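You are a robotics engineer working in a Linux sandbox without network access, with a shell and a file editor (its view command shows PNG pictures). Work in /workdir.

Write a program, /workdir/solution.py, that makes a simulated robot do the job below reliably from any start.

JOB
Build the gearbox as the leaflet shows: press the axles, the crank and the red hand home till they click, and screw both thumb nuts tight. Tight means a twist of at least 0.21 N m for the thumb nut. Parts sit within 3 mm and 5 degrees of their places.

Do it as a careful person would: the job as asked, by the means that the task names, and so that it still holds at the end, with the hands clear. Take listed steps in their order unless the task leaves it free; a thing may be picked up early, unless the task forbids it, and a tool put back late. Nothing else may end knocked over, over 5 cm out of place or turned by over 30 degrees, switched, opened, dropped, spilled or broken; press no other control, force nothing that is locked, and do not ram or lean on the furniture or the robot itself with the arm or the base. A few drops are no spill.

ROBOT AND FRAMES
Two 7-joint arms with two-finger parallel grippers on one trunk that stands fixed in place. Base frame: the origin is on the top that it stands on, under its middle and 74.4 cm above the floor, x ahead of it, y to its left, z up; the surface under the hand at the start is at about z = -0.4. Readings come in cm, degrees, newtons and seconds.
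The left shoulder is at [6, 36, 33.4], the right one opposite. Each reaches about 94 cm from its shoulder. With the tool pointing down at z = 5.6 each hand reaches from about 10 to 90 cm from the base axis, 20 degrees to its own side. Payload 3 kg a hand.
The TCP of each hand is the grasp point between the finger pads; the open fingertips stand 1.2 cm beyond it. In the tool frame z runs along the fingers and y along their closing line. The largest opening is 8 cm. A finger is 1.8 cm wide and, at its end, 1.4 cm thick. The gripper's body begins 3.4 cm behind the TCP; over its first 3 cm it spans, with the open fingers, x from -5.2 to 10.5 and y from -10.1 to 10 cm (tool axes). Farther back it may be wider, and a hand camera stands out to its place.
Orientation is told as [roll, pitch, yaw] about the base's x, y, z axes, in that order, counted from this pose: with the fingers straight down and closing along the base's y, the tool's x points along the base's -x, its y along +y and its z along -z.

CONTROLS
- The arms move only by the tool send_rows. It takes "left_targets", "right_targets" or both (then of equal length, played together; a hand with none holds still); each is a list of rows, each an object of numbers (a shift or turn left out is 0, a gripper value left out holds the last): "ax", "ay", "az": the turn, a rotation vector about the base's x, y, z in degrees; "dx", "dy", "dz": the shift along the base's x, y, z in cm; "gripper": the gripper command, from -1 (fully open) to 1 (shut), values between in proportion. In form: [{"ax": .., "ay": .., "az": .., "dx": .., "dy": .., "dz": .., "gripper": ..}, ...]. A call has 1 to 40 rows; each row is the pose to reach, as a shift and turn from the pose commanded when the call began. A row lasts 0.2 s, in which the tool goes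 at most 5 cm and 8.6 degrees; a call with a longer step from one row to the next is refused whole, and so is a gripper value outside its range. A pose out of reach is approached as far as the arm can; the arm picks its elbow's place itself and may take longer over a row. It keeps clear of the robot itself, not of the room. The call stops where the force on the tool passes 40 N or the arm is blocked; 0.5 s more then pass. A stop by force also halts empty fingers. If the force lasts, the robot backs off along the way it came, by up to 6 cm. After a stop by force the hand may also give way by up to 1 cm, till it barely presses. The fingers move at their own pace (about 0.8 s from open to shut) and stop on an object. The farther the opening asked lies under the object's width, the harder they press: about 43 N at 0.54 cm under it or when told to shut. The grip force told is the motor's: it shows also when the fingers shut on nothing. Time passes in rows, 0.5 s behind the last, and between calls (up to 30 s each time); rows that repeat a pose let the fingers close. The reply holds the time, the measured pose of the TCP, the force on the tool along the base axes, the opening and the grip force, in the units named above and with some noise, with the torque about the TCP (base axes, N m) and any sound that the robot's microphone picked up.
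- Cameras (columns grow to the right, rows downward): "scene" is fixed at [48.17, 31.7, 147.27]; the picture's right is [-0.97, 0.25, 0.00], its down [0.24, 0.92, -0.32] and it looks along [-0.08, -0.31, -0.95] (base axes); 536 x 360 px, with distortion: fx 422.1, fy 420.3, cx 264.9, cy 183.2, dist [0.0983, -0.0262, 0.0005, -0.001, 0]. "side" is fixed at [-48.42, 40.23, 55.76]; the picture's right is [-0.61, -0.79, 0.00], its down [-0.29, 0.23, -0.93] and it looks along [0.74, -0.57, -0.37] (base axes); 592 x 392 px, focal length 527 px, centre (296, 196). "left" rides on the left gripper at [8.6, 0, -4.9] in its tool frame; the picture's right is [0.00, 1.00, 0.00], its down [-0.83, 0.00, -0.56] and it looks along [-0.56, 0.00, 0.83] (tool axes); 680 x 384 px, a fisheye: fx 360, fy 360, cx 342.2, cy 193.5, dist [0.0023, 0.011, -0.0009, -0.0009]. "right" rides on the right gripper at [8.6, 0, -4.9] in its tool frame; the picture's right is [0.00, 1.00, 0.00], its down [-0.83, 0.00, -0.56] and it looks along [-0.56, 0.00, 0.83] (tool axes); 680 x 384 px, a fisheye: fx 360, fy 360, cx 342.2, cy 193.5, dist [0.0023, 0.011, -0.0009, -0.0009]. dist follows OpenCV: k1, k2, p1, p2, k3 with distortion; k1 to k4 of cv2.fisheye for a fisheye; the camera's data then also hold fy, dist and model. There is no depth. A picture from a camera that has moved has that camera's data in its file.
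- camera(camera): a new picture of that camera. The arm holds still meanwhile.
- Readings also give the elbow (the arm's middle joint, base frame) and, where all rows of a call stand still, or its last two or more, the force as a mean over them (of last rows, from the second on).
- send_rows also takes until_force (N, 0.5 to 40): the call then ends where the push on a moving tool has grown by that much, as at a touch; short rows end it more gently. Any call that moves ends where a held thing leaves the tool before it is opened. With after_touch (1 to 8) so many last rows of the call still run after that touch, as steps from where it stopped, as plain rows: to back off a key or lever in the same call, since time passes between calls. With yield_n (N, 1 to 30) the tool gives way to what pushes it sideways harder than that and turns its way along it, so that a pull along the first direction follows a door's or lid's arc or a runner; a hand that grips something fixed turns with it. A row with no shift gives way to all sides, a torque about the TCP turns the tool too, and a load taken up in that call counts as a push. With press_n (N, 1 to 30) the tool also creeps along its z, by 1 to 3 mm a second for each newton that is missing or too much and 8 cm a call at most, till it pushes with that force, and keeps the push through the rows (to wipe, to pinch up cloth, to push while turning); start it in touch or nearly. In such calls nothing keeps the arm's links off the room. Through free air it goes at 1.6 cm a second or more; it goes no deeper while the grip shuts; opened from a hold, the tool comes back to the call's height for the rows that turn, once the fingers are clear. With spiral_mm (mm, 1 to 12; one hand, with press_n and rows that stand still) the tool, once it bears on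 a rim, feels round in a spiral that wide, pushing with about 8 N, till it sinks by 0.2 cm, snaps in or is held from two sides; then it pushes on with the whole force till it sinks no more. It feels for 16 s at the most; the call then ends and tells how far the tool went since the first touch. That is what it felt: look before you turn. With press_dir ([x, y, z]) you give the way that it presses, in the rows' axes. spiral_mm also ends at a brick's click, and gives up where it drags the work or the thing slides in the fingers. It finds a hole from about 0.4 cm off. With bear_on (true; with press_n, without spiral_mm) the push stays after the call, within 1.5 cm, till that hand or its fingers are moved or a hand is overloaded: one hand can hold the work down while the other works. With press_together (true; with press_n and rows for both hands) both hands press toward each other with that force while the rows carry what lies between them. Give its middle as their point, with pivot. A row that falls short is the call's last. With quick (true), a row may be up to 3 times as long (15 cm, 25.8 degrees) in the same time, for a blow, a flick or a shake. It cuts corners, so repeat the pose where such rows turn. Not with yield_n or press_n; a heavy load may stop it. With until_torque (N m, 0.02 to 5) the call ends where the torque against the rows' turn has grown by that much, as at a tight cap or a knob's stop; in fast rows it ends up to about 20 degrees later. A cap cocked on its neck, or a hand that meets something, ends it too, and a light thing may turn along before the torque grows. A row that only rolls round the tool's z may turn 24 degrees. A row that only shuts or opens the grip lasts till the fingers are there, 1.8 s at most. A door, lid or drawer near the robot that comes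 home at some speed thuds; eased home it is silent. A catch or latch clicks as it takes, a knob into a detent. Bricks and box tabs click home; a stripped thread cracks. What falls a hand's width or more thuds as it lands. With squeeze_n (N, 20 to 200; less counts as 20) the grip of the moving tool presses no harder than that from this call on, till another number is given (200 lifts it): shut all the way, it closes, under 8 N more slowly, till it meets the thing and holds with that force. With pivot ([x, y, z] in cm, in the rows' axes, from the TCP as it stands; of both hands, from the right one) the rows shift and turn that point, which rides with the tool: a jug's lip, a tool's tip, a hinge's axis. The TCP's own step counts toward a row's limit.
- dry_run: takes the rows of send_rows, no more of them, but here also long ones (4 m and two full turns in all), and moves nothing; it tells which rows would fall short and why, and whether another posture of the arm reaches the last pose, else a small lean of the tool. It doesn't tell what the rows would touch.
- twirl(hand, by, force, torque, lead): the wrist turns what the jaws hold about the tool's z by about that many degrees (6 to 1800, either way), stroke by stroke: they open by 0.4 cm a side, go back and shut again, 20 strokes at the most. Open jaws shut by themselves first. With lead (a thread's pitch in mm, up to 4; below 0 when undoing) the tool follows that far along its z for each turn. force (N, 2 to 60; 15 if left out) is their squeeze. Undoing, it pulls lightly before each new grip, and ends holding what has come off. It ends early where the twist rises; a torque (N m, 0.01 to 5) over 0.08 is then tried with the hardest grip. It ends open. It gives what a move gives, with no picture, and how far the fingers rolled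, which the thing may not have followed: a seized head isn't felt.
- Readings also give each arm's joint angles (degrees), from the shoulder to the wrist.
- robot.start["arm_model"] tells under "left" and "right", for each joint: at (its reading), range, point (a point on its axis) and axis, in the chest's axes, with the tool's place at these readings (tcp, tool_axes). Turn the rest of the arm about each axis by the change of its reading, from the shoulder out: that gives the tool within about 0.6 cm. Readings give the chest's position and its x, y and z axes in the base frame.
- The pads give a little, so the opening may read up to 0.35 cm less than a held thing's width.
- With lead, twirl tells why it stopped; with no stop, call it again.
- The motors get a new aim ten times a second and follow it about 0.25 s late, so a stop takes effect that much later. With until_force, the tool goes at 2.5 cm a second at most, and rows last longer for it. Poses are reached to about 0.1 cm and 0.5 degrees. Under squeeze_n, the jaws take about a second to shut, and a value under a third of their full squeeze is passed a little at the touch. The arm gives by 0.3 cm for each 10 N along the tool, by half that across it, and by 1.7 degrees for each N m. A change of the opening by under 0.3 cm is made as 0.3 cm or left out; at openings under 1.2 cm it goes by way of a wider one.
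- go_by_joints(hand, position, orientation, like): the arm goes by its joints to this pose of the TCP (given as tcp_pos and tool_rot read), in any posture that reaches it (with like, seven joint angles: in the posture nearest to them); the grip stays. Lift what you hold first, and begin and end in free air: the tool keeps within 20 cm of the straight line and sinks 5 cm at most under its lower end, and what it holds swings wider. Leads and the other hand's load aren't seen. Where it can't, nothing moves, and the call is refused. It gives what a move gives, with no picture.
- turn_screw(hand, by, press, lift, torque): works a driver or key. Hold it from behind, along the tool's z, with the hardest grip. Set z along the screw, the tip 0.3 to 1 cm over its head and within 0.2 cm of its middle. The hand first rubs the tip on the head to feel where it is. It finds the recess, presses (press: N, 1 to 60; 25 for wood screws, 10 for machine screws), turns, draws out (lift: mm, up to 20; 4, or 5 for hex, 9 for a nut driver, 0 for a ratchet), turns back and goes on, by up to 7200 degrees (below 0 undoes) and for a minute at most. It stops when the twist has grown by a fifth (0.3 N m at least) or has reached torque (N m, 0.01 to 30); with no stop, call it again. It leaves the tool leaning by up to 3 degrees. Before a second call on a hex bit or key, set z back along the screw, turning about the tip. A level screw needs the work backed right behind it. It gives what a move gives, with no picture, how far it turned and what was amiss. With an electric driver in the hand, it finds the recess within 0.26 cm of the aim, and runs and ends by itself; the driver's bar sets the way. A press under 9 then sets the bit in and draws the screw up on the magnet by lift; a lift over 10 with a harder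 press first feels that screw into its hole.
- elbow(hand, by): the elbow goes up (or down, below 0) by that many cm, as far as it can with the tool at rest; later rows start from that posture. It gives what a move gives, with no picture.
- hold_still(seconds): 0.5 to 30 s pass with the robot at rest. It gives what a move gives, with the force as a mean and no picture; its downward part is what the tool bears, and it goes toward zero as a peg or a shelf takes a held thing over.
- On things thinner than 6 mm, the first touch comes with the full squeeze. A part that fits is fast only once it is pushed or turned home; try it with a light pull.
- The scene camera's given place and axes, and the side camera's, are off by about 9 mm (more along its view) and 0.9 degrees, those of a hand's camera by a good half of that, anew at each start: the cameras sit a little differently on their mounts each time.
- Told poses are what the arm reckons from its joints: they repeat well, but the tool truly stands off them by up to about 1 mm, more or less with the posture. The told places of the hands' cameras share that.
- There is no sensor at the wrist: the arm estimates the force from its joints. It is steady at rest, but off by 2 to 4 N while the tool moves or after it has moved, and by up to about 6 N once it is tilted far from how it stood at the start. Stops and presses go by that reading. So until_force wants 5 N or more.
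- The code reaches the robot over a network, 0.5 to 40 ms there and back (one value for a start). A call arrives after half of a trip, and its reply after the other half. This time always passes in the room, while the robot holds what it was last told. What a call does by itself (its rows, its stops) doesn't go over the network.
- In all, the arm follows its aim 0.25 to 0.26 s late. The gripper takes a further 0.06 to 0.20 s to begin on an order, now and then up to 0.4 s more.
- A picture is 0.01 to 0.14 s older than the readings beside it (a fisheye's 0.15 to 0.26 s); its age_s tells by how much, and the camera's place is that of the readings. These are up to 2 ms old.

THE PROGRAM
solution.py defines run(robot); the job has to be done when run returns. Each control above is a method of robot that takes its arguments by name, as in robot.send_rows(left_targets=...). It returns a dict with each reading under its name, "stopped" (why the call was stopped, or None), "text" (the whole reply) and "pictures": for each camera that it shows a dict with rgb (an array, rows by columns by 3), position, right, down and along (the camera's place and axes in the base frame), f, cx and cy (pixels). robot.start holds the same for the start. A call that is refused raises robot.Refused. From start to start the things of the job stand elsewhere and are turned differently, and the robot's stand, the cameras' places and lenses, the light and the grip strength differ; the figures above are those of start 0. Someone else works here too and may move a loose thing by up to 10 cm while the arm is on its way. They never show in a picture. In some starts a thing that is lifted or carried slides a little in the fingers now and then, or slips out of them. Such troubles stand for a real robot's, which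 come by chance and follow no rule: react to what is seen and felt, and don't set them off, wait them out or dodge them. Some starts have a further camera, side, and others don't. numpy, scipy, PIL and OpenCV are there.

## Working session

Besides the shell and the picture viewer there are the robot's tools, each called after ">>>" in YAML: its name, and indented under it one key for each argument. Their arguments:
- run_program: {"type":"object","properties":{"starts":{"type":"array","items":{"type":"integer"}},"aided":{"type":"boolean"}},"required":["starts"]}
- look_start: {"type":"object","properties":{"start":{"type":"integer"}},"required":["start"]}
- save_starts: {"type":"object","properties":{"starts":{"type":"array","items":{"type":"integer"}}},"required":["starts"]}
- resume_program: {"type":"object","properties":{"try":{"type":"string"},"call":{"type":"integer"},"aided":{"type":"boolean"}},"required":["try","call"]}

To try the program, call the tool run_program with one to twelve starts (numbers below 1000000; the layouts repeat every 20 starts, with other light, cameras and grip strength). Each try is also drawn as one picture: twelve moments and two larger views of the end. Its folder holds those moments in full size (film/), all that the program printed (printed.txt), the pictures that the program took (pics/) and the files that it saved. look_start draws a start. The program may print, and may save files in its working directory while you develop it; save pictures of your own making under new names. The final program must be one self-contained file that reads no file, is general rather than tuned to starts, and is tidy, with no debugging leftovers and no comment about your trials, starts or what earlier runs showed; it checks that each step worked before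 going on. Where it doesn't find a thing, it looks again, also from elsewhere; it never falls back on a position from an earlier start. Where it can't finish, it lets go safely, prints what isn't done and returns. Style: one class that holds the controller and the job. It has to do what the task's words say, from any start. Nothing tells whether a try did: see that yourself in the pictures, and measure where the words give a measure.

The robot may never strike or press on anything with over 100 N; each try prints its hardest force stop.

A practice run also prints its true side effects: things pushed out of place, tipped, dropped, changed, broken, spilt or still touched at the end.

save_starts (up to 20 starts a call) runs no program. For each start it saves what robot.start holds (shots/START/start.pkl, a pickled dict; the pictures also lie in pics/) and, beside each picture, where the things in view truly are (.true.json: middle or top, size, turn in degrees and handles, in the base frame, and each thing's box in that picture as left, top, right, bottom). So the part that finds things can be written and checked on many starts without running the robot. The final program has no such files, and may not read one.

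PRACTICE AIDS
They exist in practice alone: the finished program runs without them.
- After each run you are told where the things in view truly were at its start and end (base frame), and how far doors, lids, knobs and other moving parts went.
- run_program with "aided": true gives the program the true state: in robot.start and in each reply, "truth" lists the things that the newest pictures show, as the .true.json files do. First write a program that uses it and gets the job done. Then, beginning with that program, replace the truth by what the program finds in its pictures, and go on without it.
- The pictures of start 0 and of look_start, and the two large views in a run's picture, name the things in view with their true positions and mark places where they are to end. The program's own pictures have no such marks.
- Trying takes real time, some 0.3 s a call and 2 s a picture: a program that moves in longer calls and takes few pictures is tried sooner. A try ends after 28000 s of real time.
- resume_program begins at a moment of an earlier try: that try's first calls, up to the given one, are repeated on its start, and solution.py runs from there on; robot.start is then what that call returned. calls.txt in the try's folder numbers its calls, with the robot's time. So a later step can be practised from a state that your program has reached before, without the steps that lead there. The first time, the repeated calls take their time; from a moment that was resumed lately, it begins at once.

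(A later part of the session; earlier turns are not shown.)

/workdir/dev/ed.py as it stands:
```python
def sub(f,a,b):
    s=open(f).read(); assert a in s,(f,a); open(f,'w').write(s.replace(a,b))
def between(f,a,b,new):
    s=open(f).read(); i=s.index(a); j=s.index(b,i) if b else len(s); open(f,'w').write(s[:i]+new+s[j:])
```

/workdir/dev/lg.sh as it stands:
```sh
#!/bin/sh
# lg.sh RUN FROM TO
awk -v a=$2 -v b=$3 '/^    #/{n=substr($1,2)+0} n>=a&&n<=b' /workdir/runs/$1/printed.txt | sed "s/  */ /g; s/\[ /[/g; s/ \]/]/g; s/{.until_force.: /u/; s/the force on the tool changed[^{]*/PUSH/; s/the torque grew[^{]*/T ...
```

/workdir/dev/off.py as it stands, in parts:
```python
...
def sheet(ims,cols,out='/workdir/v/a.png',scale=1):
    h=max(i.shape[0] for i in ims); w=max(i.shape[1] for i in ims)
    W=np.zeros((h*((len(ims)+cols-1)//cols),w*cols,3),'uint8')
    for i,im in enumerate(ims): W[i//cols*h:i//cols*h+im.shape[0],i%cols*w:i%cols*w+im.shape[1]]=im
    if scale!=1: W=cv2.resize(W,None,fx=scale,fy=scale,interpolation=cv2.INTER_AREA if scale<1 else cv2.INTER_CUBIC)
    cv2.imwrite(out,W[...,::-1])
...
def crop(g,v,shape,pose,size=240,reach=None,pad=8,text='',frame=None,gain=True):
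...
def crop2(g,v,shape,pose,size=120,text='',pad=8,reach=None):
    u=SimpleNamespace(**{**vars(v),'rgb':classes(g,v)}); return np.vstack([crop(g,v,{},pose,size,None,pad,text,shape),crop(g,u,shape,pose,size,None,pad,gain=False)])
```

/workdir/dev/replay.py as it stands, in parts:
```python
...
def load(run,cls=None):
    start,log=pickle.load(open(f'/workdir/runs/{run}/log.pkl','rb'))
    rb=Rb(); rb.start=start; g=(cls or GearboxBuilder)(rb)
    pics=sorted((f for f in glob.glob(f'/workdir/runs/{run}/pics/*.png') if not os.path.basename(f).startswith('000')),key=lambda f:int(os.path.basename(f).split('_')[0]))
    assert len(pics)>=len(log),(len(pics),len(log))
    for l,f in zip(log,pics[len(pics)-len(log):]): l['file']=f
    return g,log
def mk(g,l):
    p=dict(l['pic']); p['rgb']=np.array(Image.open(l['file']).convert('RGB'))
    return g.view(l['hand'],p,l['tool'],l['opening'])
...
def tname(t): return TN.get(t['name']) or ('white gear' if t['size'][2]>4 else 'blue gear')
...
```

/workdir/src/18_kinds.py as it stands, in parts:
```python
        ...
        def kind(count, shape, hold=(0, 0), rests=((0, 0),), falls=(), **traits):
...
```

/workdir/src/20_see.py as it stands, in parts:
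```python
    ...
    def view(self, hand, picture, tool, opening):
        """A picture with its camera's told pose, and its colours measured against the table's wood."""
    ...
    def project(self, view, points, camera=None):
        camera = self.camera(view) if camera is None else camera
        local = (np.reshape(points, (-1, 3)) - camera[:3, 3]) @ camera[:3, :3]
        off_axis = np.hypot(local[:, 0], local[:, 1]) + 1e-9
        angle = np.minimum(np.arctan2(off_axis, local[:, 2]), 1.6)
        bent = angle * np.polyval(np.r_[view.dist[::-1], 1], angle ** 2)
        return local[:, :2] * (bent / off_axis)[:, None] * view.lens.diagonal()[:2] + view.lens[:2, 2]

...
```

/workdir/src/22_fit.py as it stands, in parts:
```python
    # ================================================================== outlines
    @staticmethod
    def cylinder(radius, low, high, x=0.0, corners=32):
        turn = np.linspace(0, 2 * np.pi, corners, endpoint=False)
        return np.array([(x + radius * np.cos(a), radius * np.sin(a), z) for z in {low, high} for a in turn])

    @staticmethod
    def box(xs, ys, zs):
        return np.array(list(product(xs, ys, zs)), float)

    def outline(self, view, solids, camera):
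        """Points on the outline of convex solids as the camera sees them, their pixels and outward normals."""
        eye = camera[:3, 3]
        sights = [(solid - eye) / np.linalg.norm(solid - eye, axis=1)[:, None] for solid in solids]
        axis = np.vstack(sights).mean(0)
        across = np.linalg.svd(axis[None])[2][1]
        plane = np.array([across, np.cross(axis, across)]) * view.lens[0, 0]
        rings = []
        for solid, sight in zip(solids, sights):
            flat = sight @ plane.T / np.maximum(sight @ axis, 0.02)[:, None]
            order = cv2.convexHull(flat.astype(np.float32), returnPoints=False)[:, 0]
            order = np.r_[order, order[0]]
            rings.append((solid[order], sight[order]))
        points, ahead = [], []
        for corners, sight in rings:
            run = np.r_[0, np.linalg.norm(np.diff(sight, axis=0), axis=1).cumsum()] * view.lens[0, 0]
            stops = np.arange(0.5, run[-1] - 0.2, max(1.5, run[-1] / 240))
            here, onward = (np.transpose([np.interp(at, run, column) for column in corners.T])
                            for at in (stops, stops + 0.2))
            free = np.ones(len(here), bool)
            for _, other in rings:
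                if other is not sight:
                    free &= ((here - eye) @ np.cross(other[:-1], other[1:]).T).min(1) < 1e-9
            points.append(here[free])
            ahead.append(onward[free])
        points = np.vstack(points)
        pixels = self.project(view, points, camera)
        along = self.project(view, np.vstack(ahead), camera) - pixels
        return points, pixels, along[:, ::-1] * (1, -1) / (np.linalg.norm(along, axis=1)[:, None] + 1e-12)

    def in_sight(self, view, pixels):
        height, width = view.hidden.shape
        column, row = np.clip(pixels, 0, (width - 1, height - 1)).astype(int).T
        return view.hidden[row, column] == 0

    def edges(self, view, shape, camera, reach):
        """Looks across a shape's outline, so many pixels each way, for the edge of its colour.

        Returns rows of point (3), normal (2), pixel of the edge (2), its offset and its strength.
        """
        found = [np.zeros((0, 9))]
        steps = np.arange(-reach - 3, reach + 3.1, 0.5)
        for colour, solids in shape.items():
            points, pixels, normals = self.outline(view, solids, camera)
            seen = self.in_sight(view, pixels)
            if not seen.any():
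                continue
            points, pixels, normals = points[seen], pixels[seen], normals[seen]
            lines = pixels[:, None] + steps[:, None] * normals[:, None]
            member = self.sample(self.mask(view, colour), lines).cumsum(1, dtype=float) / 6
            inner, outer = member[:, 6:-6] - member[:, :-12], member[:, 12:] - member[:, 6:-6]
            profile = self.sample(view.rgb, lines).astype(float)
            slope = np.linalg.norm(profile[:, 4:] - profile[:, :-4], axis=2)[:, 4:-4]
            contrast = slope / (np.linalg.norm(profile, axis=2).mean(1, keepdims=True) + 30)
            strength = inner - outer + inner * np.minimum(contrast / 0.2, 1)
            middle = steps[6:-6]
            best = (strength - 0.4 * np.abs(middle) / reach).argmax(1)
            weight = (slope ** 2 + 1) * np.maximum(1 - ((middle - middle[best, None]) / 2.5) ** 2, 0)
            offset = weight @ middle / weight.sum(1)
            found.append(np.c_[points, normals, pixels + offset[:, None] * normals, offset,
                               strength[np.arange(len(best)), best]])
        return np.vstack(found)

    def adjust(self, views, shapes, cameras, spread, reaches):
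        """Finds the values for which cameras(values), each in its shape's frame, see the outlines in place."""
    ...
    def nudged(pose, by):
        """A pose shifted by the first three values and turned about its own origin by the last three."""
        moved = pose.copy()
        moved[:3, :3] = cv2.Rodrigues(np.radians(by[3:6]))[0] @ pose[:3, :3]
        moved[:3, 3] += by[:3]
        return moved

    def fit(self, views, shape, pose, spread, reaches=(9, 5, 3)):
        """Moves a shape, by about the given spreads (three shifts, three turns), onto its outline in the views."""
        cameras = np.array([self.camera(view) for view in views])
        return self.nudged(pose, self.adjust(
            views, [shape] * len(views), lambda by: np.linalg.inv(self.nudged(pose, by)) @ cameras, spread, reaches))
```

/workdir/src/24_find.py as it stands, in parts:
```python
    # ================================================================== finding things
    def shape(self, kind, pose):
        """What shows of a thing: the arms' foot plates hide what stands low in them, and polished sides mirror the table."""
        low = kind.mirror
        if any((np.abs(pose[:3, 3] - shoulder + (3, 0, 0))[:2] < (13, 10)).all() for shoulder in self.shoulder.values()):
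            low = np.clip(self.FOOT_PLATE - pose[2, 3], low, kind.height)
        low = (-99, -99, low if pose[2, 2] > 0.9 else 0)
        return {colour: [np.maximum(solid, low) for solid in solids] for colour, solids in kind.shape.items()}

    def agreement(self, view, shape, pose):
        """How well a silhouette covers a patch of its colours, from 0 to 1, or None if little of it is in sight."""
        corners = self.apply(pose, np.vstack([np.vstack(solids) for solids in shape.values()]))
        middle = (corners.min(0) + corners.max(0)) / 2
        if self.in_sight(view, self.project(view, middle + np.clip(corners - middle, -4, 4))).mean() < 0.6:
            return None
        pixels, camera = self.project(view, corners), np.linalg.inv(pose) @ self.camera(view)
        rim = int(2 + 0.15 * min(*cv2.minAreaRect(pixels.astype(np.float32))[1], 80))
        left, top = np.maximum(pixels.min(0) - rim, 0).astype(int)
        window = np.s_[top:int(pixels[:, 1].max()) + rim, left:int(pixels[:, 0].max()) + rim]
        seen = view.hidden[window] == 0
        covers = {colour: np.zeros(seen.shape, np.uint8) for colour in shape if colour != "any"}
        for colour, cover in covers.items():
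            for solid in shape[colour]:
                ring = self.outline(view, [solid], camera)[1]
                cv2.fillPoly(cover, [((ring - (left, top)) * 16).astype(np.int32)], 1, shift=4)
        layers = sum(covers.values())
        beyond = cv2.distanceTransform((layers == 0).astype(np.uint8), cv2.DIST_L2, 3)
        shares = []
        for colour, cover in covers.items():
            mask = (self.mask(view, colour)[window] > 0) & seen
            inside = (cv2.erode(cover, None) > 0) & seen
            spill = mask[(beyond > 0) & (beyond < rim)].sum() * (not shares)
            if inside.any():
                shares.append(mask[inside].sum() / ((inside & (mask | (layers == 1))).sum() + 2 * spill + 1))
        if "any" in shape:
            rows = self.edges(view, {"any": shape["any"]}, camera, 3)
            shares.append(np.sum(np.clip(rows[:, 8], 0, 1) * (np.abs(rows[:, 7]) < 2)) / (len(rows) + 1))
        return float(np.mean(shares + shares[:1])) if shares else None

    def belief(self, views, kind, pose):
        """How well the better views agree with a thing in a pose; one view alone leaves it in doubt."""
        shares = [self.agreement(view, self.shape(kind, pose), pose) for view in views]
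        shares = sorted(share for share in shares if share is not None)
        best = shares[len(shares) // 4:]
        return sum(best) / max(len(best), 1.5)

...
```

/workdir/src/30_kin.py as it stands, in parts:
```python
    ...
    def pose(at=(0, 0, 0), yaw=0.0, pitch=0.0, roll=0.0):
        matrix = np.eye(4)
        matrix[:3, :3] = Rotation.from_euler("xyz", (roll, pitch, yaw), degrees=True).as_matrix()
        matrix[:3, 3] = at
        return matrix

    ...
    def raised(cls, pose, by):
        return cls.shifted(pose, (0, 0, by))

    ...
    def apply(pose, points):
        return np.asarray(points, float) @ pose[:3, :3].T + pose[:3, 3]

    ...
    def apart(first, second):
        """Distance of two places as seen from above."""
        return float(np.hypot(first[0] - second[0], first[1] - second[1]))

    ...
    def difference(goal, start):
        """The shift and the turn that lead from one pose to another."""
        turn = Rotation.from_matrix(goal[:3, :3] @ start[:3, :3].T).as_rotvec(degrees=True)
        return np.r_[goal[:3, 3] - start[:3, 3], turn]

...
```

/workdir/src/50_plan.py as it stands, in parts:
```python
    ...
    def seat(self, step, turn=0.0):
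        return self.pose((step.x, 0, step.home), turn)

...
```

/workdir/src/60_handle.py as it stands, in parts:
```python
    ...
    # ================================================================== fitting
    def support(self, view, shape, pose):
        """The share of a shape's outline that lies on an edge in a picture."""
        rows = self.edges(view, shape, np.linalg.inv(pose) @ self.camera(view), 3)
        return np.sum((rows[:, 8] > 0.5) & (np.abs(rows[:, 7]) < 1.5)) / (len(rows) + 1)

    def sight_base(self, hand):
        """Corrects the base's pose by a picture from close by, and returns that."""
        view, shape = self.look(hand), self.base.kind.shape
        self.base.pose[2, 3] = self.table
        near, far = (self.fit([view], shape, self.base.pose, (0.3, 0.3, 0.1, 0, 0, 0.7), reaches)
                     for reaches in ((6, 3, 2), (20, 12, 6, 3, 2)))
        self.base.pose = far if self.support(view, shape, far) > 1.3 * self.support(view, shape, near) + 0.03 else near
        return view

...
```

```bash
cd /workdir && cp -r src /tmp/src_034 && python3 - <<'EOF'
import sys; sys.path.insert(0,'dev')
from ed import *
between('src/22_fit.py','    def outline(self','        points = np.vstack(points)','''    @staticmethod
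    def contour(solid, eye):
        """The corners round a convex solid's silhouette, and the directions in which an eye sees them."""
        sight = (solid - eye) / np.linalg.norm(solid - eye, axis=1)[:, None]
        axis = sight.mean(0)
        across = np.cross(axis, (0.6, 0.8, 0.3))
        flat = sight @ np.transpose([across, np.cross(axis, across)]) / np.maximum(sight @ axis, 0.02)[:, None]
        order = cv2.convexHull((400 * flat).astype(np.float32), returnPoints=False)[:, 0]
        order = np.r_[order, order[0]]
        return solid[order], sight[order]

    def outline(self, view, solids, camera, covers=()):
        """Points on the joint outline of convex solids that no higher cover hides, their pixels and outward normals."""
        eye = camera[:3, 3]
        rings = [self.contour(solid, eye) for solid in (*solids, *covers)]
        cones = [np.cross(sight[:-1], sight[1:]).T for _, sight in rings]
        tops = [np.inf] * len(solids) + [cover[:, 2].max() - 0.1 for cover in covers]
        points, ahead = [], []
        for (corners, sight), own in zip(rings[:len(solids)], cones):
            run = np.r_[0, np.linalg.norm(np.diff(sight, axis=0), axis=1).cumsum()] * view.lens[0, 0]
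            stops = np.arange(0.5, run[-1] - 0.2, max(1.5, run[-1] / 240))
            here, onward = (np.transpose([np.interp(at, run, column) for column in corners.T])
                            for at in (stops, stops + 0.2))
            free = np.ones(len(here), bool)
            for cone, top in zip(cones, tops):
                if cone is not own:
                    free &= (((here - eye) @ cone).min(1) < 1e-9) | (here[:, 2] > top)
            points.append(here[free])
            ahead.append(onward[free])
''')
sub('src/22_fit.py','''        for colour, solids in shape.items():
            points, pixels, normals = self.outline(view, solids, camera)
''','''        for colour in shape.keys() - {"cover"}:
            points, pixels, normals = self.outline(view, shape[colour], camera, self.solids(shape, colour))
''')
sub('src/22_fit.py','''    @staticmethod
    def contour(''','''    @staticmethod
    def solids(shape, but="any"):
        return [solid for colour, solids in shape.items() for solid in solids if colour not in (but, "any")]

    @staticmethod
    def contour(''')
sub('src/22_fit.py','for colour in shape.keys() - {"cover"}:','for colour in (colour for colour in shape if colour != "cover"):')
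between('src/24_find.py','    def shape(self','    def belief(','''    def shape(self, kind, pose):
        """What shows of a thing: the arms' foot plates hide what stands low in them, and polished sides mirror the table.

        The base shows with all that is built on it; parts without a plain outline only count as a cover.
        """
        low = kind.mirror
        if any((np.abs(pose[:3, 3] - shoulder + (3, 0, 0))[:2] < (13, 10)).all() for shoulder in self.shoulder.values()):
            low = np.clip(self.FOOT_PLATE - pose[2, 3], low, kind.height)
        low = (-99, -99, low if pose[2, 2] > 0.9 else 0)
        shape = {colour: [np.maximum(solid, low) for solid in solids] for colour, solids in kind.shape.items()}
        for part in (part for part in self.parts if part.seat is not None and kind is self.kinds["base"]):
            colour = part.kind.colour if part.name in ("sleeve", "bridge", "ring", "nut") else "cover"
            shape[colour] = shape.get(colour, []) + [self.apply(part.seat, solid) for solid in self.solids(part.kind.shape)]
        return shape

    def agreement(self, view, shape, pose):
        """How well a silhouette covers a patch of its colours, from 0 to 1, or None if little of it is in sight."""
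        corners = self.apply(pose, np.vstack(self.solids(shape, "cover") + shape.get("any", [])))
        middle = (corners.min(0) + corners.max(0)) / 2
        if self.in_sight(view, self.project(view, middle + np.clip(corners - middle, -4, 4))).mean() < 0.6:
            return None
        pixels, camera = self.project(view, corners), np.linalg.inv(pose) @ self.camera(view)
        rim = int(2 + 0.15 * min(*cv2.minAreaRect(pixels.astype(np.float32))[1], 80))
        left, top = np.maximum(pixels.min(0) - rim, 0).astype(int)
        window = np.s_[top:int(pixels[:, 1].max()) + rim, left:int(pixels[:, 0].max()) + rim]
        seen = view.hidden[window] == 0
        areas = {colour: np.zeros(seen.shape, np.uint8) for colour in shape if colour != "any"}
        for colour, area in areas.items():
            for solid in shape[colour]:
                ring = self.outline(view, [solid], camera)[1]
                cv2.fillPoly(area, [((ring - (left, top)) * 16).astype(np.int32)], 1, shift=4)
        layers = sum(areas.values())
        areas.pop("cover", None)
        beyond = cv2.distanceTransform((layers == 0).astype(np.uint8), cv2.DIST_L2, 3)
        shares = []
        for colour, area in areas.items():
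            mask = (self.mask(view, colour)[window] > 0) & seen
            inside = (cv2.erode(area, None) > 0) & seen & (mask | (layers == 1))
            spill = mask[(beyond > 0) & (beyond < rim)].sum() * (not shares)
            if inside.any():
                shares.append(mask[inside].sum() / (inside.sum() + 2 * spill + 1))
        if "any" in shape:
            rows = self.edges(view, {"any": shape["any"], "cover": self.solids(shape)}, camera, 3)
            shares += [np.sum(np.clip(rows[:, 8], 0, 1) * (np.abs(rows[:, 7]) < 2)) / (len(rows) + 1)][:len(rows)]
        return float(np.mean(shares + shares[:1])) if shares else None

''')
between('src/60_handle.py','    def support(self','    def sight_base','''    def support(self, view, shape, pose):
        """The share of a shape's outline that lies on edges of a picture, lengthwise or else crosswise."""
        camera = np.linalg.inv(pose) @ self.camera(view)
        rows = self.edges(view, shape, camera, 5)
        here, *aside = (self.project(view, rows[:, :3] + by, camera) for by in ((0, 0, 0), (0.1, 0, 0), (0, 0.1, 0)))
        weights = np.minimum(((aside - here) * rows[:, 3:5]).sum(2) ** 2, 1)
        return ((weights @ ((rows[:, 8] > 0.5) & (np.abs(rows[:, 7]) < 3)) + 12) / (weights.sum(1) + 20)).min()

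''')
EOF
cat > dev/t_sup.py <<'EOF'
from replay import *
def restore(g,l):
    g.seating=l['seating']; g.table=l['table']; g.parts=[]
    for n,p,s in l['parts']: q=g.part(n,p,1); q.seat=s; g.parts.append(q)
    g.base=([q for q in g.parts if q.name=='base']+[None])[0]
def begin(run):
    g,log=load(run); S=pickle.load(open(f'/workdir/runs/{run}/states.pkl','rb')); st=pickle.loads(S[min(S)]); vars(g).update(st); return g,log
if __name__=='__main__':
  g,log=begin(sys.argv[1])
  for l in log:
    if l['by'].startswith('sight_base') and l['n']<int(sys.argv[2]):
        restore(g,l); v=mk(g,l); B=g.base.pose; sh=g.shape(g.base.kind,B); t=time.time()
        if l['held'] is not None: sh['cover']=sh.get('cover',[])+[g.apply(np.linalg.inv(B)@l['tool']@l['held'],s) for s in g.solids(g.kinds[l['cur']].shape)]
        sp=(0.3,0.3,0.1,0,0,0.7); P0=g.fit([v],g.base.kind.shape,B,sp,(6,3,2)); P=g.fit([v],sh,B,sp,(6,3,2)); t=time.time()-t
        def tr(d):
            Q=P@g.pose(d); return g.support(v,sh,g.fit([v],sh,Q,sp,(6,3,2)))
        print(l['n'],l['cur'],l['held'] is not None,g.difference(P,P0)[[0,1,5]].round(2),round(g.support(v,sh,P),2),np.round([tr(d) for d in ((1,0,0),(-2,0,0),(5.45,0,0),(0,1,0),(0,-3,0))],2),f'{t:.1f}s')
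EOF
cd dev; export OMP_NUM_THREADS=1; python3 t_sup.py 034_start3 1000 > /tmp/a & python3 t_sup.py 034_start20 1100 >/tmp/b; wait; cat /tmp/a; awk '{print}' /tmp/b | tail -22
```

```text
82 None False [0. 0. 0.] 0.95 [0.23 0.1  0.63 0.15 0.03] 0.0s
100 axle True [-0. -0.  0.] 0.92 [0.22 0.11 0.43 0.12 0.04] 0.0s
111 axle False [0. 0. 0.] 0.83 [0.21 0.12 0.4  0.13 0.05] 0.0s
132 axle True [0.   0.   0.01] 0.92 [0.18 0.08 0.57 0.12 0.04] 0.0s
144 axle False [ 0.  0. -0.] 0.94 [0.19 0.1  0.33 0.08 0.04] 0.0s
167 axle True [ 0.  0. -0.] 0.94 [0.19 0.16 0.25 0.15 0.05] 0.0s
181 axle False [ 0.01 -0.03 -0.05] 0.84 [0.26 0.21 0.68 0.13 0.07] 0.0s
208 axle True [ 0. -0. -0.] 0.86 [0.25 0.15 0.47 0.17 0.05] 0.0s
217 axle False [-0.   -0.    0.01] 0.8 [0.22 0.18 0.24 0.11 0.05] 0.0s
239 short collar True [-0.   -0.   -0.01] 0.82 [0.17 0.14 0.15 0.08 0.06] 0.0s
260 short collar True [-0. -0. -0.] 0.82 [0.45 0.24 0.22 0.15 0.06] 0.0s
280 medium collar True [-0.  0.  0.] 0.86 [0.23 0.2  0.35 0.11 0.05] 0.0s
301 tall collar True [-0.  0.  0.] 0.91 [0.12 0.31 0.19 0.09 0.06] 0.0s
338 pinion True [0. 0. 0.] 0.89 [0.18 0.17 0.18 0.06 0.12] 0.0s
348 pinion False [0. 0. 0.] 0.88 [0.16 0.15 0.12 0.09 0.07] 0.0s
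366 white gear True [-0. -0.  0.] 0.89 [0.18 0.15 0.17 0.07 0.06] 0.0s
375 white gear False [0. 0. 0.] 0.88 [0.18 0.15 0.14 0.06 0.08] 0.0s
398 blue gear True [ 0.   -0.    0.01] 0.86 [0.17 0.17 0.16 0.18 0.08] 0.0s
407 blue gear False [ 0.   -0.01 -0.01] 0.78 [0.33 0.27 0.26 0.12 0.15] 0.0s
426 green gear True [ 0.    0.   -0.01] 0.88 [0.17 0.36 0.18 0.13 0.18] 0.0s
435 green gear False [-0.   -0.01 -0.02] 0.71 [0.16 0.29 0.13 0.13 0.08] 0.0s
452 sleeve True [-0.01  0.   -0.01] 0.68 [0.32 0.17 0.17 0.15 0.08] 0.0s
464 sleeve False [0.02 0.   0.13] 0.57 [0.23 0.15 0.14 0.11 0.08] 0.0s
486 sleeve True [-0.01 -0.02  0.09] 0.66 [0.43 0.41 0.39 0.19 0.11] 0.1s
495 sleeve False [-0.01 -0.    0.04] 0.73 [0.26 0.24 0.15 0.1  0.06] 0.1s
517 bridge True [0. 0. 0.] 0.6 [0.6  0.6  0.6  0.1  0.09] 0.1s
526 bridge False [ 0.   -0.01  0.  ] 0.75 [0.32 0.63 0.22 0.12 0.07] 0.1s
544 ring True [-0.   -0.03 -0.  ] 0.86 [0.18 0.23 0.35 0.08 0.05] 0.1s
555 ring False [-0.   -0.03 -0.  ] 0.81 [0.43 0.24 0.29 0.09 0.09] 0.1s
575 nut True [-0.    0.01  0.02] 0.86 [0.33 0.12 0.11 0.15 0.11] 0.1s
586 nut False [-0.01  0.02  0.  ] 0.86 [0.28 0.11 0.09 0.13 0.1 ] 0.1s
755 nut False [-0.01  0.02  0.01] 0.86 [0.28 0.13 0.08 0.13 0.1 ] 0.1s
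772 nut True [-0.17  0.02  0.68] 0.93 [0.11 0.22 0.07 0.13 0.1 ] 0.1s
783 nut False [-0.16  0.03  0.65] 0.89 [0.12 0.23 0.14 0.15 0.11] 0.1s
874 nut False [-0.02  0.01  0.05] 0.93 [0.14 0.17 0.17 0.14 0.09] 0.1s
913 crank True [-0.02 -0.03  0.01] 0.8 [0.17 0.37 0.06 0.08 0.09] 0.1s
925 crank False [-0.01  0.07 -0.01] 0.69 [0.68 0.41 0.07 0.11 0.12] 0.1s
948 crank True [-0.03  0.03 -0.11] 0.26 [0.17 0.92 0.06 0.16 0.08] 0.1s
958 crank False [-0.09 -0.04 -0.29] 0.24 [0.25 0.88 0.07 0.12 0.1 ] 0.1s
984 red hand True [-0.01  0.09  0.08] 0.22 [0.27 0.91 0.1  0.1  0.09] 0.1s
995 red hand False [-0.    0.07  0.07] 0.19 [0.26 0.79 0.14 0.08 0.09] 0.1s
498 blue gear True [-0. -0.  0.] 0.87 [0.17 0.22 0.24 0.13 0.12] 0.0s
509 blue gear False [0. 0. 0.] 0.88 [0.13 0.23 0.19 0.1  0.11] 0.0s
530 green gear True [-0.  0.  0.] 0.89 [0.8  0.23 0.11 0.24 0.07] 0.0s
539 green gear False [-0.  0.  0.] 0.88 [0.86 0.24 0.1  0.25 0.07] 0.0s
557 sleeve True [-0.   -0.01 -0.01] 0.87 [0.17 0.16 0.14 0.14 0.1 ] 0.0s
566 sleeve False [-0. -0.  0.] 0.81 [0.16 0.13 0.11 0.06 0.08] 0.0s
588 sleeve True [-0.    0.   -0.02] 0.85 [0.85 0.31 0.16 0.23 0.07] 0.1s
597 sleeve False [-0.   -0.01 -0.07] 0.57 [0.16 0.13 0.15 0.14 0.09] 0.1s
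615 bridge True [ 0.01 -0.11 -0.03] 0.52 [0.52 0.53 0.17 0.13 0.17] 0.1s
626 bridge False [-0.    0.01 -0.  ] 0.57 [0.28 0.49 0.16 0.2  0.12] 0.1s
649 ring True [ 0.01 -0.01 -0.02] 0.91 [0.13 0.33 0.15 0.2  0.06] 0.1s
658 ring False [ 0.   -0.    0.03] 0.87 [0.84 0.22 0.1  0.17 0.06] 0.1s
676 nut True [-0.02  0.01  0.03] 0.82 [0.14 0.14 0.2  0.06 0.06] 0.1s
687 nut False [-0.03  0.   -0.05] 0.76 [0.13 0.14 0.15 0.06 0.1 ] 0.1s
772 nut False [0.01 0.01 0.1 ] 0.88 [0.21 0.08 0.1  0.1  0.12] 0.1s
789 nut True [-0.    0.02  0.08] 0.92 [0.22 0.17 0.07 0.14 0.07] 0.1s
800 nut False [-0.    0.03  0.08] 0.95 [0.18 0.16 0.11 0.09 0.07] 0.1s
934 nut False [0.03 0.05 0.26] 0.92 [0.11 0.13 0.1  0.14 0.11] 0.1s
990 crank True [-0.02  0.1   0.06] 0.83 [0.16 0.19 0.04 0.07 0.08] 0.1s
1001 crank False [-0.01  0.01  0.08] 0.76 [0.15 0.18 0.05 0.05 0.08] 0.1s
1022 crank True [-0.01  0.15  0.02] 0.19 [0.1  0.22 0.07 0.05 0.08] 0.1s
1097 crank False [-0.01  0.    0.04] 0.88 [0.12 0.19 0.07 0.07 0.14] 0.1s
```

```bash
cd /workdir && cat > dev/t_hand.py <<'EOF'
from t_sup import *
ims=[]
for run in sys.argv[1:]:
  g,log=begin(run)
  for l in log:
    if l['by'].startswith('sight_base') and l['held'] is not None and l['n']<1030:
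        restore(g,l); v=mk(g,l); k=g.kinds[l['cur']]; H=l['held']; T=l['tool']; C=np.linalg.inv(T)@g.camera(v)
        pivot=g.pose((0,0,g.PAD)); rel=np.linalg.inv(pivot)@H
        by=g.adjust([v],[k.shape],lambda by:[np.linalg.inv(g.nudged(pivot,by)@rel)@C],(.3,.03,.3,0,4,4*(k.turns>2)),(14,8,5,3))
        H2=g.nudged(pivot,by)@rel; d=(T@H2-T@H)[:3,3]
        print(l['n'],l['cur'],by.round(2),'foot',round(np.hypot(*d[:2]),2),round(d[2],2),'sup',round(g.support(v,k.shape,T@H),2),round(g.support(v,k.shape,T@H2),2))
        if l['cur']!='bridge': ims.append(crop(g,v,k.shape,T@H2,160,3,15,l['cur']))
sheet(ims,9)
EOF
cd dev; python3 t_hand.py 034_start3 034_start20
```

```text
100 axle [-0.04  0.02 -0.    0.   -0.56  0.  ] foot 0.1 0.02 sup 0.5 0.47
132 axle [-0.04  0.    0.02  0.   -0.78  0.  ] foot 0.13 0.0 sup 0.47 0.48
167 axle [-0.02 -0.   -0.03  0.   -0.64  0.  ] foot 0.1 0.01 sup 0.71 0.7
208 axle [-0.16 -0.01 -0.11  0.   -1.01  0.  ] foot 0.18 0.18 sup 0.43 0.51
239 short collar [-0.13 -0.    0.08  0.    1.83  0.  ] foot 0.1 -0.08 sup 0.72 0.72
260 short collar [-0.09  0.    0.08  0.    3.12  0.  ] foot 0.05 -0.04 sup 0.73 0.71
280 medium collar [-0.05  0.   -0.04  0.   -0.29  0.  ] foot 0.06 0.04 sup 0.8 0.8
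301 tall collar [-0.01 -0.01  0.    0.   -0.27  0.  ] foot 0.02 -0.01 sup 0.84 0.83
338 pinion [-0.05 -0.   -0.03  0.   -0.76  0.  ] foot 0.12 0.02 sup 0.3 0.28
366 white gear [-0.09  0.01 -0.51  0.   12.58  0.  ] foot 0.65 0.57 sup 0.27 0.55
398 blue gear [-0.1  -0.   -0.01  0.   -0.85  0.  ] foot 0.12 -0.07 sup 0.28 0.66
426 green gear [ 0.23  0.01 -0.49  0.    5.62  0.  ] foot 0.53 0.51 sup 0.41 0.47
452 sleeve [ 0.03  0.04 -0.05  0.   -0.11  0.  ] foot 0.05 0.04 sup 0.89 0.87
486 sleeve [-0.04  0.03 -0.01  0.    0.55  0.  ] foot 0.04 0.03 sup 0.95 0.95
517 bridge [-0.02  0.04  0.01  0.    0.71  0.  ] foot 0.04 -0.01 sup 0.76 0.95
544 ring [-0.06 -0.    0.05  0.    0.74  0.  ] foot 0.04 -0.05 sup 0.92 0.92
575 nut [-0.02 -0.01  0.03  0.   -0.3   0.  ] foot 0.02 -0.03 sup 0.77 0.76
772 nut [-0.04  0.02  0.07  0.    0.29  0.  ] foot 0.04 -0.07 sup 0.91 0.91
913 crank [ 0.07  0.03 -0.09  0.    1.11 -0.55] foot 0.11 0.09 sup 0.88 0.89
948 crank [ 0.14 -0.    0.03  0.   -5.87 -1.78] foot 0.02 -0.02 sup 0.34 0.75
984 red hand [-0.04  0.01 -0.01  0.   -0.66  0.03] foot 0.06 0.01 sup 0.89 0.89
109 axle [-0.09 -0.02 -0.02  0.   -0.72  0.  ] foot 0.16 0.02 sup 0.67 0.73
139 axle [-0.05 -0.03 -0.    0.   -0.36  0.  ] foot 0.09 0.0 sup 0.82 0.82
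168 axle [-0.06 -0.01  0.    0.   -0.8   0.  ] foot 0.15 -0.0 sup 0.89 0.89
198 axle [-0.06  0.01  0.    0.   -1.2   0.  ] foot 0.18 -0.0 sup 0.78 0.8
233 short collar [-0.4   0.    0.29  0.   -6.13  0.  ] foot 0.26 -0.47 sup 0.5 0.87
270 short collar [-0.26  0.    0.12  0.   -1.65  0.  ] foot 0.2 -0.23 sup 0.55 0.83
305 medium collar [-0.06 -0.    0.24  0.   -3.04  0.  ] foot 0.03 -0.23 sup 0.42 0.78
335 tall collar [ 0.01  0.    0.02  0.   -0.04  0.  ] foot 0.02 -0.0 sup 0.49 0.5
367 pinion [-0.43  0.   -0.27  0.   12.14  0.  ] foot 0.71 0.51 sup 0.42 0.61
397 white gear [ 0.14 -0.   -0.24  0.    1.44  0.  ] foot 0.14 0.28 sup 0.33 0.36
453 white gear [-0.1   0.01 -0.61  0.   11.92  0.  ] foot 0.64 0.69 sup 0.29 0.51
498 blue gear [-0.07 -0.01 -0.26  0.   10.76  0.  ] foot 0.5 0.31 sup 0.35 0.5
530 green gear [0.07 0.   0.01 0.   0.67 0.  ] foot 0.11 0.03 sup 0.25 0.3
557 sleeve [-0.02 -0.01  0.05  0.   -0.06  0.  ] foot 0.01 -0.05 sup 0.59 0.62
588 sleeve [-0.02 -0.01  0.08  0.   -1.12  0.  ] foot 0.15 -0.07 sup 0.93 0.93
615 bridge [-0.01 -0.   -0.03  0.   -0.04  0.  ] foot 0.01 0.03 sup 0.94 0.95
649 ring [-0.02 -0.01 -0.02  0.    0.26  0.  ] foot 0.02 0.0 sup 0.92 0.92
676 nut [-0.   -0.01  0.34  0.    1.9   0.  ] foot 0.04 -0.34 sup 0.11 0.9
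789 nut [ 0.01 -0.    0.07  0.   -0.32  0.  ] foot 0.04 -0.05 sup 0.88 0.86
990 crank [-0.05 -0.01  0.01  0.   -0.31  0.16] foot 0.06 -0.01 sup 0.57 0.56
1022 crank [ 0.01 -0.    0.03  0.   -0.16 -0.01] foot 0.0 -0.03 sup 0.45 0.45
```

View /workdir/v/a.png

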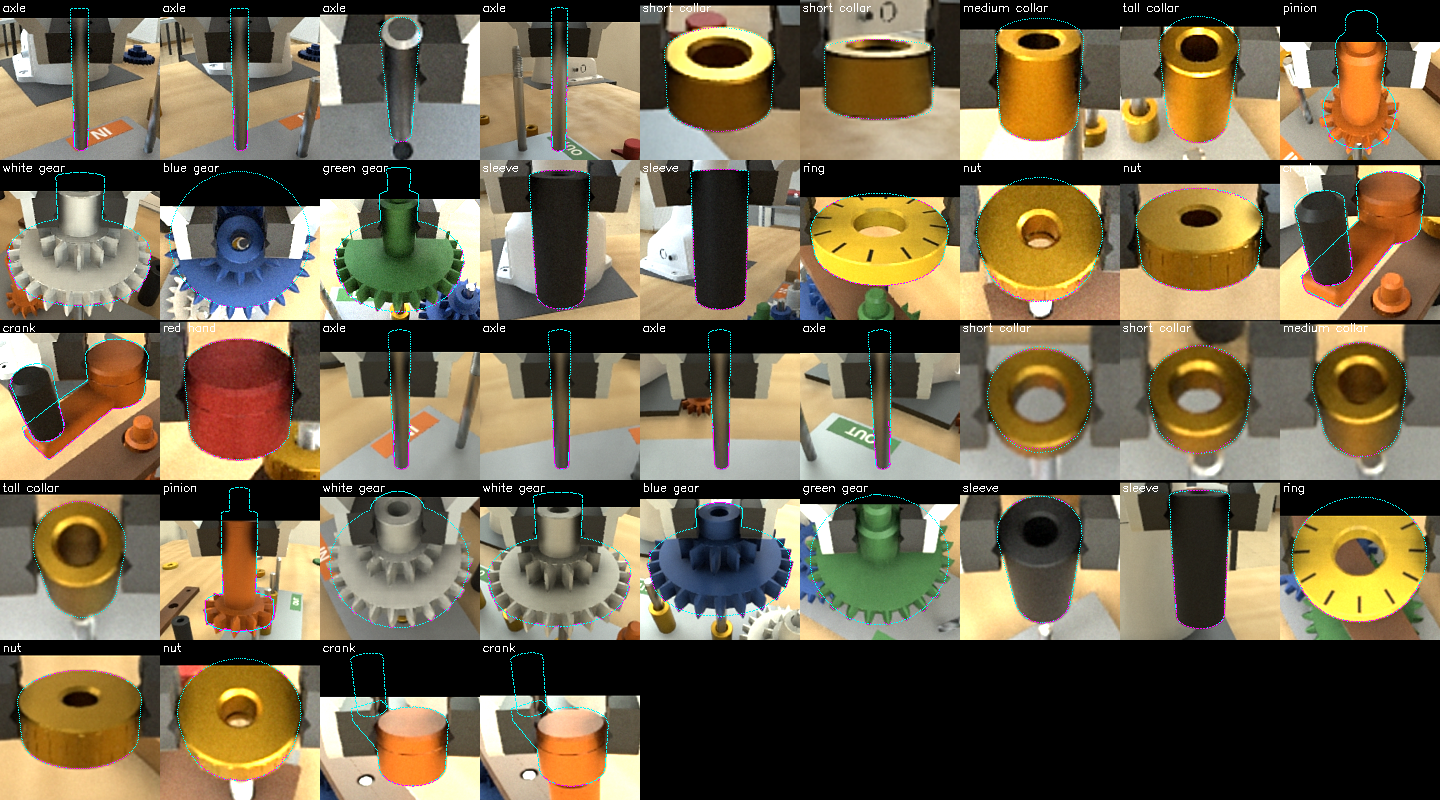

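```bash
cd /workdir/dev && cat > t_slide.py <<'EOF'
from t_sup import *
for run in sys.argv[1:]:
  g,log=begin(run)
  for l in log:
    if l.get('held') is not None and l['truth']:
        P=l['tool']@l['held']; k=g.kinds[l['cur']]; c=g.apply(P,(0,0,k.height/2))
        T=[t for t in l['truth'] if tname(t)==l['cur'] and g.apart(t['centre'],c)<1.5]
        if T:
            d=np.array(T[0]['centre'])-c
            if np.abs(d).max()>.17 or T[0].get('tilt',0)>1.5: print(run[4:],l['n'],l['cur'],d.round(2),T[0].get('tilt'))
EOF
python3 t_slide.py 034_start20 034_start3; grep -c spiral ../runs/034*/printed.txt; grep -B1 heard ../runs/034_start{3,20}/printed.txt | sed 's/.*#/#/; s/\] \[.*\] F/] F/; s/  */ /g' | cut -c1-100
```

```text
start20 305 medium collar [-0.12 -0.02 -0.26] 1
start20 453 white gear [-0.03  0.01  0.05] 2
start20 498 blue gear [-0.24 -0.01  0.01] 0
start20 557 sleeve [ 0.03 -0.02 -0.21] 1
start3 398 blue gear [-0.17  0.26 -0.17] 0
../runs/034_start20/printed.txt:6
../runs/034_start3/printed.txt:2
#117 l send [30.37 23.72 9.96] F [1.1 0.8 7.7] Tz -0.09 op 0.0 25.6 
#118 l send [30.42 23.65 9.76] F [ 0.4 1.3 15.8] Tz 0.01 op 0.0 25.3 {'heard': 'snap'}
--
#149 r send [30.64 18.19 9.63] F [0.1 0. 5.4] Tz 0.13 op 0.0 26.0 
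#150 r send [30.6 18.24 9.51] F [-0.5 -0.5 8.1] Tz 0.1 op 0.0 25.9 {'heard': 'snap'}
--
#187 l send [30.69 12.63 9.93] F [ 0.7 0.8 11.3] Tz -0.32 op 0.0 25.8 
#188 l send [30.55 12.69 9.58] F [1.3 1.1 9.1] Tz -0.1 op 0.0 25.7 {'heard': 'snap'}
--
#223 r send [30.54 7.31 9.69] F [-0.4 0.8 8.2] Tz -0.02 op 0.0 24.7 
#224 r send [30.52 7.34 9.5 ] F [ 0.3 -1.2 11.5] Tz 0.01 op 0.0 24.4 {'heard': 'snap'}
--
#932 r send [30.52 23.52 11.8 ] F [-0.6 -1.6 13. ] Tz 0.01 op 0.0 25.6 
#933 r send [30.47 23.52 11.7 ] F [ 0.5 -1.4 15.1] Tz 0.06 op 0.0 25.5 {'heard': 'snap'}
--
../runs/034_start3/printed.txt- picked: op 2.1 held [0.06 0. 1.93]
#945 r go_b [30.4 23.6 22. ] F [-0.7 0.1 -1.9] Tz 0.1 op 2.1 33.2 {'heard': 'pop'}
--
#124 l send [ 25.6 -10.48 9.2 ] F [-0.6 0.6 9.8] Tz 0.09 op 0.0 22.7 
#125 l send [ 25.58 -10.39 8.9 ] F [-0.2 0.4 8.5] Tz 0.1 op 0.0 22.7 {'heard': 'snap'}
--
#153 l send [ 25.68 -15.92 9. ] F [-2.5 1.1 3.5] Tz 0.09 op 0.0 22.6 
#154 l send [ 25.8 -16.03 8.84] F [-1.7 1. 6.5] Tz 0.12 op 0.0 23.0 {'heard': 'snap'}
--
#183 l send [ 25.91 -21.37 9.06] F [-0.7 -0.4 8.1] Tz 0.12 op 0.0 22.7 
#184 l send [ 25.87 -21.33 8.84] F [-0.9 0.3 9.6] Tz 0.1 op 0.0 22.6 {'heard': 'snap'}
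--
#214 l send [ 26.07 -26.85 9.08] F [-1.7 1.3 7.9] Tz 0.05 op 0.0 22.9 
#215 l send [ 25.97 -26.77 8.84] F [ 0. 0.3 10.1] Tz 0.17 op 0.0 22.5 {'heard': 'snap'}
--
#1008 l send [ 25.65 -10.52 11.15] F [-0.9 3.8 15.2] Tz 0.12 op 0.0 22.8 
#1009 l send [ 25.66 -10.5 11.05] F [-0.6 4.1 17.7] Tz 0.18 op 0.0 23.1 {'heard': 'snap'}
```

```bash
cd /workdir && grep -n "spiral" runs/034_start*/printed.txt | sed 's/.*#/#/' | cut -c1-8 | tr '\n' ' '; for n in $(grep spiral runs/034_start3/printed.txt | sed 's/.*#//; s/ .*//'); do sh dev/lg.sh 034_start3 $((n-5)) $((n+2)) | sed 's/ Tz.*op/ op/'; echo; done; grep spiral runs/034_start3/printed.txt | sed 's/.* op//'
```

```text
#1027 l  #1124 r  #1242 r  #1314 r  #1425 r  #1535 l  #172 l s #457 l s  #167 look ([30.6, 12.8, 8.7], 105.0, 1, [5.0, 12.5])
 base moved [0.04 -0.14 -0.04 0.26] support 0.95
 #168 l [30.78 12.45 9.68] [0.2 32.2 -45.4] F [0.1 0.3 -0.5] op 0.75 33.3 
 #169 l u7} [30.76 12.43 8.42] [0.2 32.2 -45.4] F [0.3 1.3 0.5] op 0.75 32.8 PUSH
 #170 l [30.75 12.46 8.62] [0.2 32.2 -44.9] F [-0.3 0.9 -1.4] op 0.75 32.6 
 #171 l u7} [30.73 12.45 8.4] [0.2 32.2 -44.9] F [-0.8 0.9 -0.7] op 0.75 32.7 PUSH
 #172 l {press_n: 9, spiral_mm: 5, press_dir: [0, 0, -1]} [30.65 12.46 7.74] [1. 32.3 -44.5] F [0.5 0.5 -1.5] op 0.75 33.0 it sank and bears 
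 #173 l u7} [30.68 12.46 7.73] [0.7 32.5 -44.7] F [0.7 1.1 -1.2] op 0.75 32.6 PUSH
 #174 l [30.61 12.53 7.81] [0.2 31.8 -44.9] F [2.9 2.7 -5.9] op 0.75 33.2 

 #452 look ([30.6, 29.9, 16.5], -59.0, 0, [13.8, 19.2])
 base moved [0.04 -0.01 -0.02 -0.14] support 0.67
 #453 l [30.79 29.83 17.31] [0.1 -20.2 164.9] F [-0.3 0.5 -0.2] op 2.1 33.3 
 #454 l u7} [30.83 29.85 15.95] [0.1 -20.2 164.9] F [0.4 1.1 1.1] op 2.1 33.4 PUSH
 #455 l [30.85 29.74 16.19] [0.1 -20.2 164.3] F [0.3 0.5 -0.5] op 2.1 32.7 
 #456 l u7} [30.88 29.76 16.01] [0.1 -20.2 164.4] F [-0.2 1.1 1.1] op 2.1 33.0 PUSH
 #457 l {press_n: 9, spiral_mm: 5, press_dir: [0, 0, -1]} [30.78 29.87 8.06] [-0.2 -20. 164.4] F [-0.1 -0.4 -1.] op 2.12 33.0 {the left tool w
 #458 l u7} [30.78 29.88 7.94] [-0.2 -20. 165.] F [-0.4 -0.5 -1.1] op 2.12 33.7 
 #459 l [30.78 29.88 7.94] [-0.2 -20. 165.] F [-0.4 -0.5 -0.9] op 3.23 0.0 

 0.75 33.0 it sank and bears again, or is held from two sides {'the left tool went since the first touch': [-0.12, 0.0, -0.64]}
 2.12 33.0  {'the left tool went since the first touch': [-0.09, 0.1, -7.92]}
```

```bash
cd /workdir/dev && cat > t_collar.py <<'EOF'
from t_sup import *
ims=[]
for run in sys.argv[1:]:
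  g,log=begin(run); i=4
  for l in log:
    if l['by'].startswith('settle') and 'collar' in l['cur']:
        restore(g,l); v=mk(g,l); k=g.kinds[l['cur']]; st=g.steps[i]; i+=1; P=g.base.pose@g.seat(st)
        sh={**k.shape,'cover':[g.cylinder(.5,k.height,7)]}
        print(l['n'],l['cur'],[round(g.agreement(v,s,P),2) for s in (k.shape,sh)],[round(g.agreement(v,{**k.shape,'cover':[g.cylinder(.5,k.height,7-z)]},g.raised(P,z)) or -1,2) for z in (.3,1)],[round(g.support(v,sh,g.raised(P,z)),2) for z in (0,.3,1)])
        ims.append(crop2(g,v,k.shape,P,150,l['cur'],14))
sheet(ims,8)
EOF
python3 t_collar.py 034_start20 034_start3
```

```text
240 short collar [0.45, 0.81] [0.82, 0.79] [np.float64(0.78), np.float64(0.82), np.float64(0.75)]
277 short collar [0.43, 0.76] [0.78, 0.71] [np.float64(0.55), np.float64(0.79), np.float64(0.64)]
312 medium collar [0.4, 0.67] [0.66, 0.62] [np.float64(0.4), np.float64(0.37), np.float64(0.42)]
342 tall collar [0.44, 0.69] [0.69, 0.67] [np.float64(0.44), np.float64(0.41), np.float64(0.32)]
246 short collar [0.59, 0.86] [0.85, 0.4] [np.float64(0.73), np.float64(0.67), np.float64(0.57)]
267 short collar [0.64, 0.86] [0.8, 0.33] [np.float64(0.85), np.float64(0.63), np.float64(0.54)]
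287 medium collar [0.57, 0.76] [0.73, 0.51] [np.float64(0.57), np.float64(0.47), np.float64(0.36)]
308 tall collar [0.38, 0.52] [0.52, 0.49] [np.float64(0.48), np.float64(0.49), np.float64(0.36)]
```

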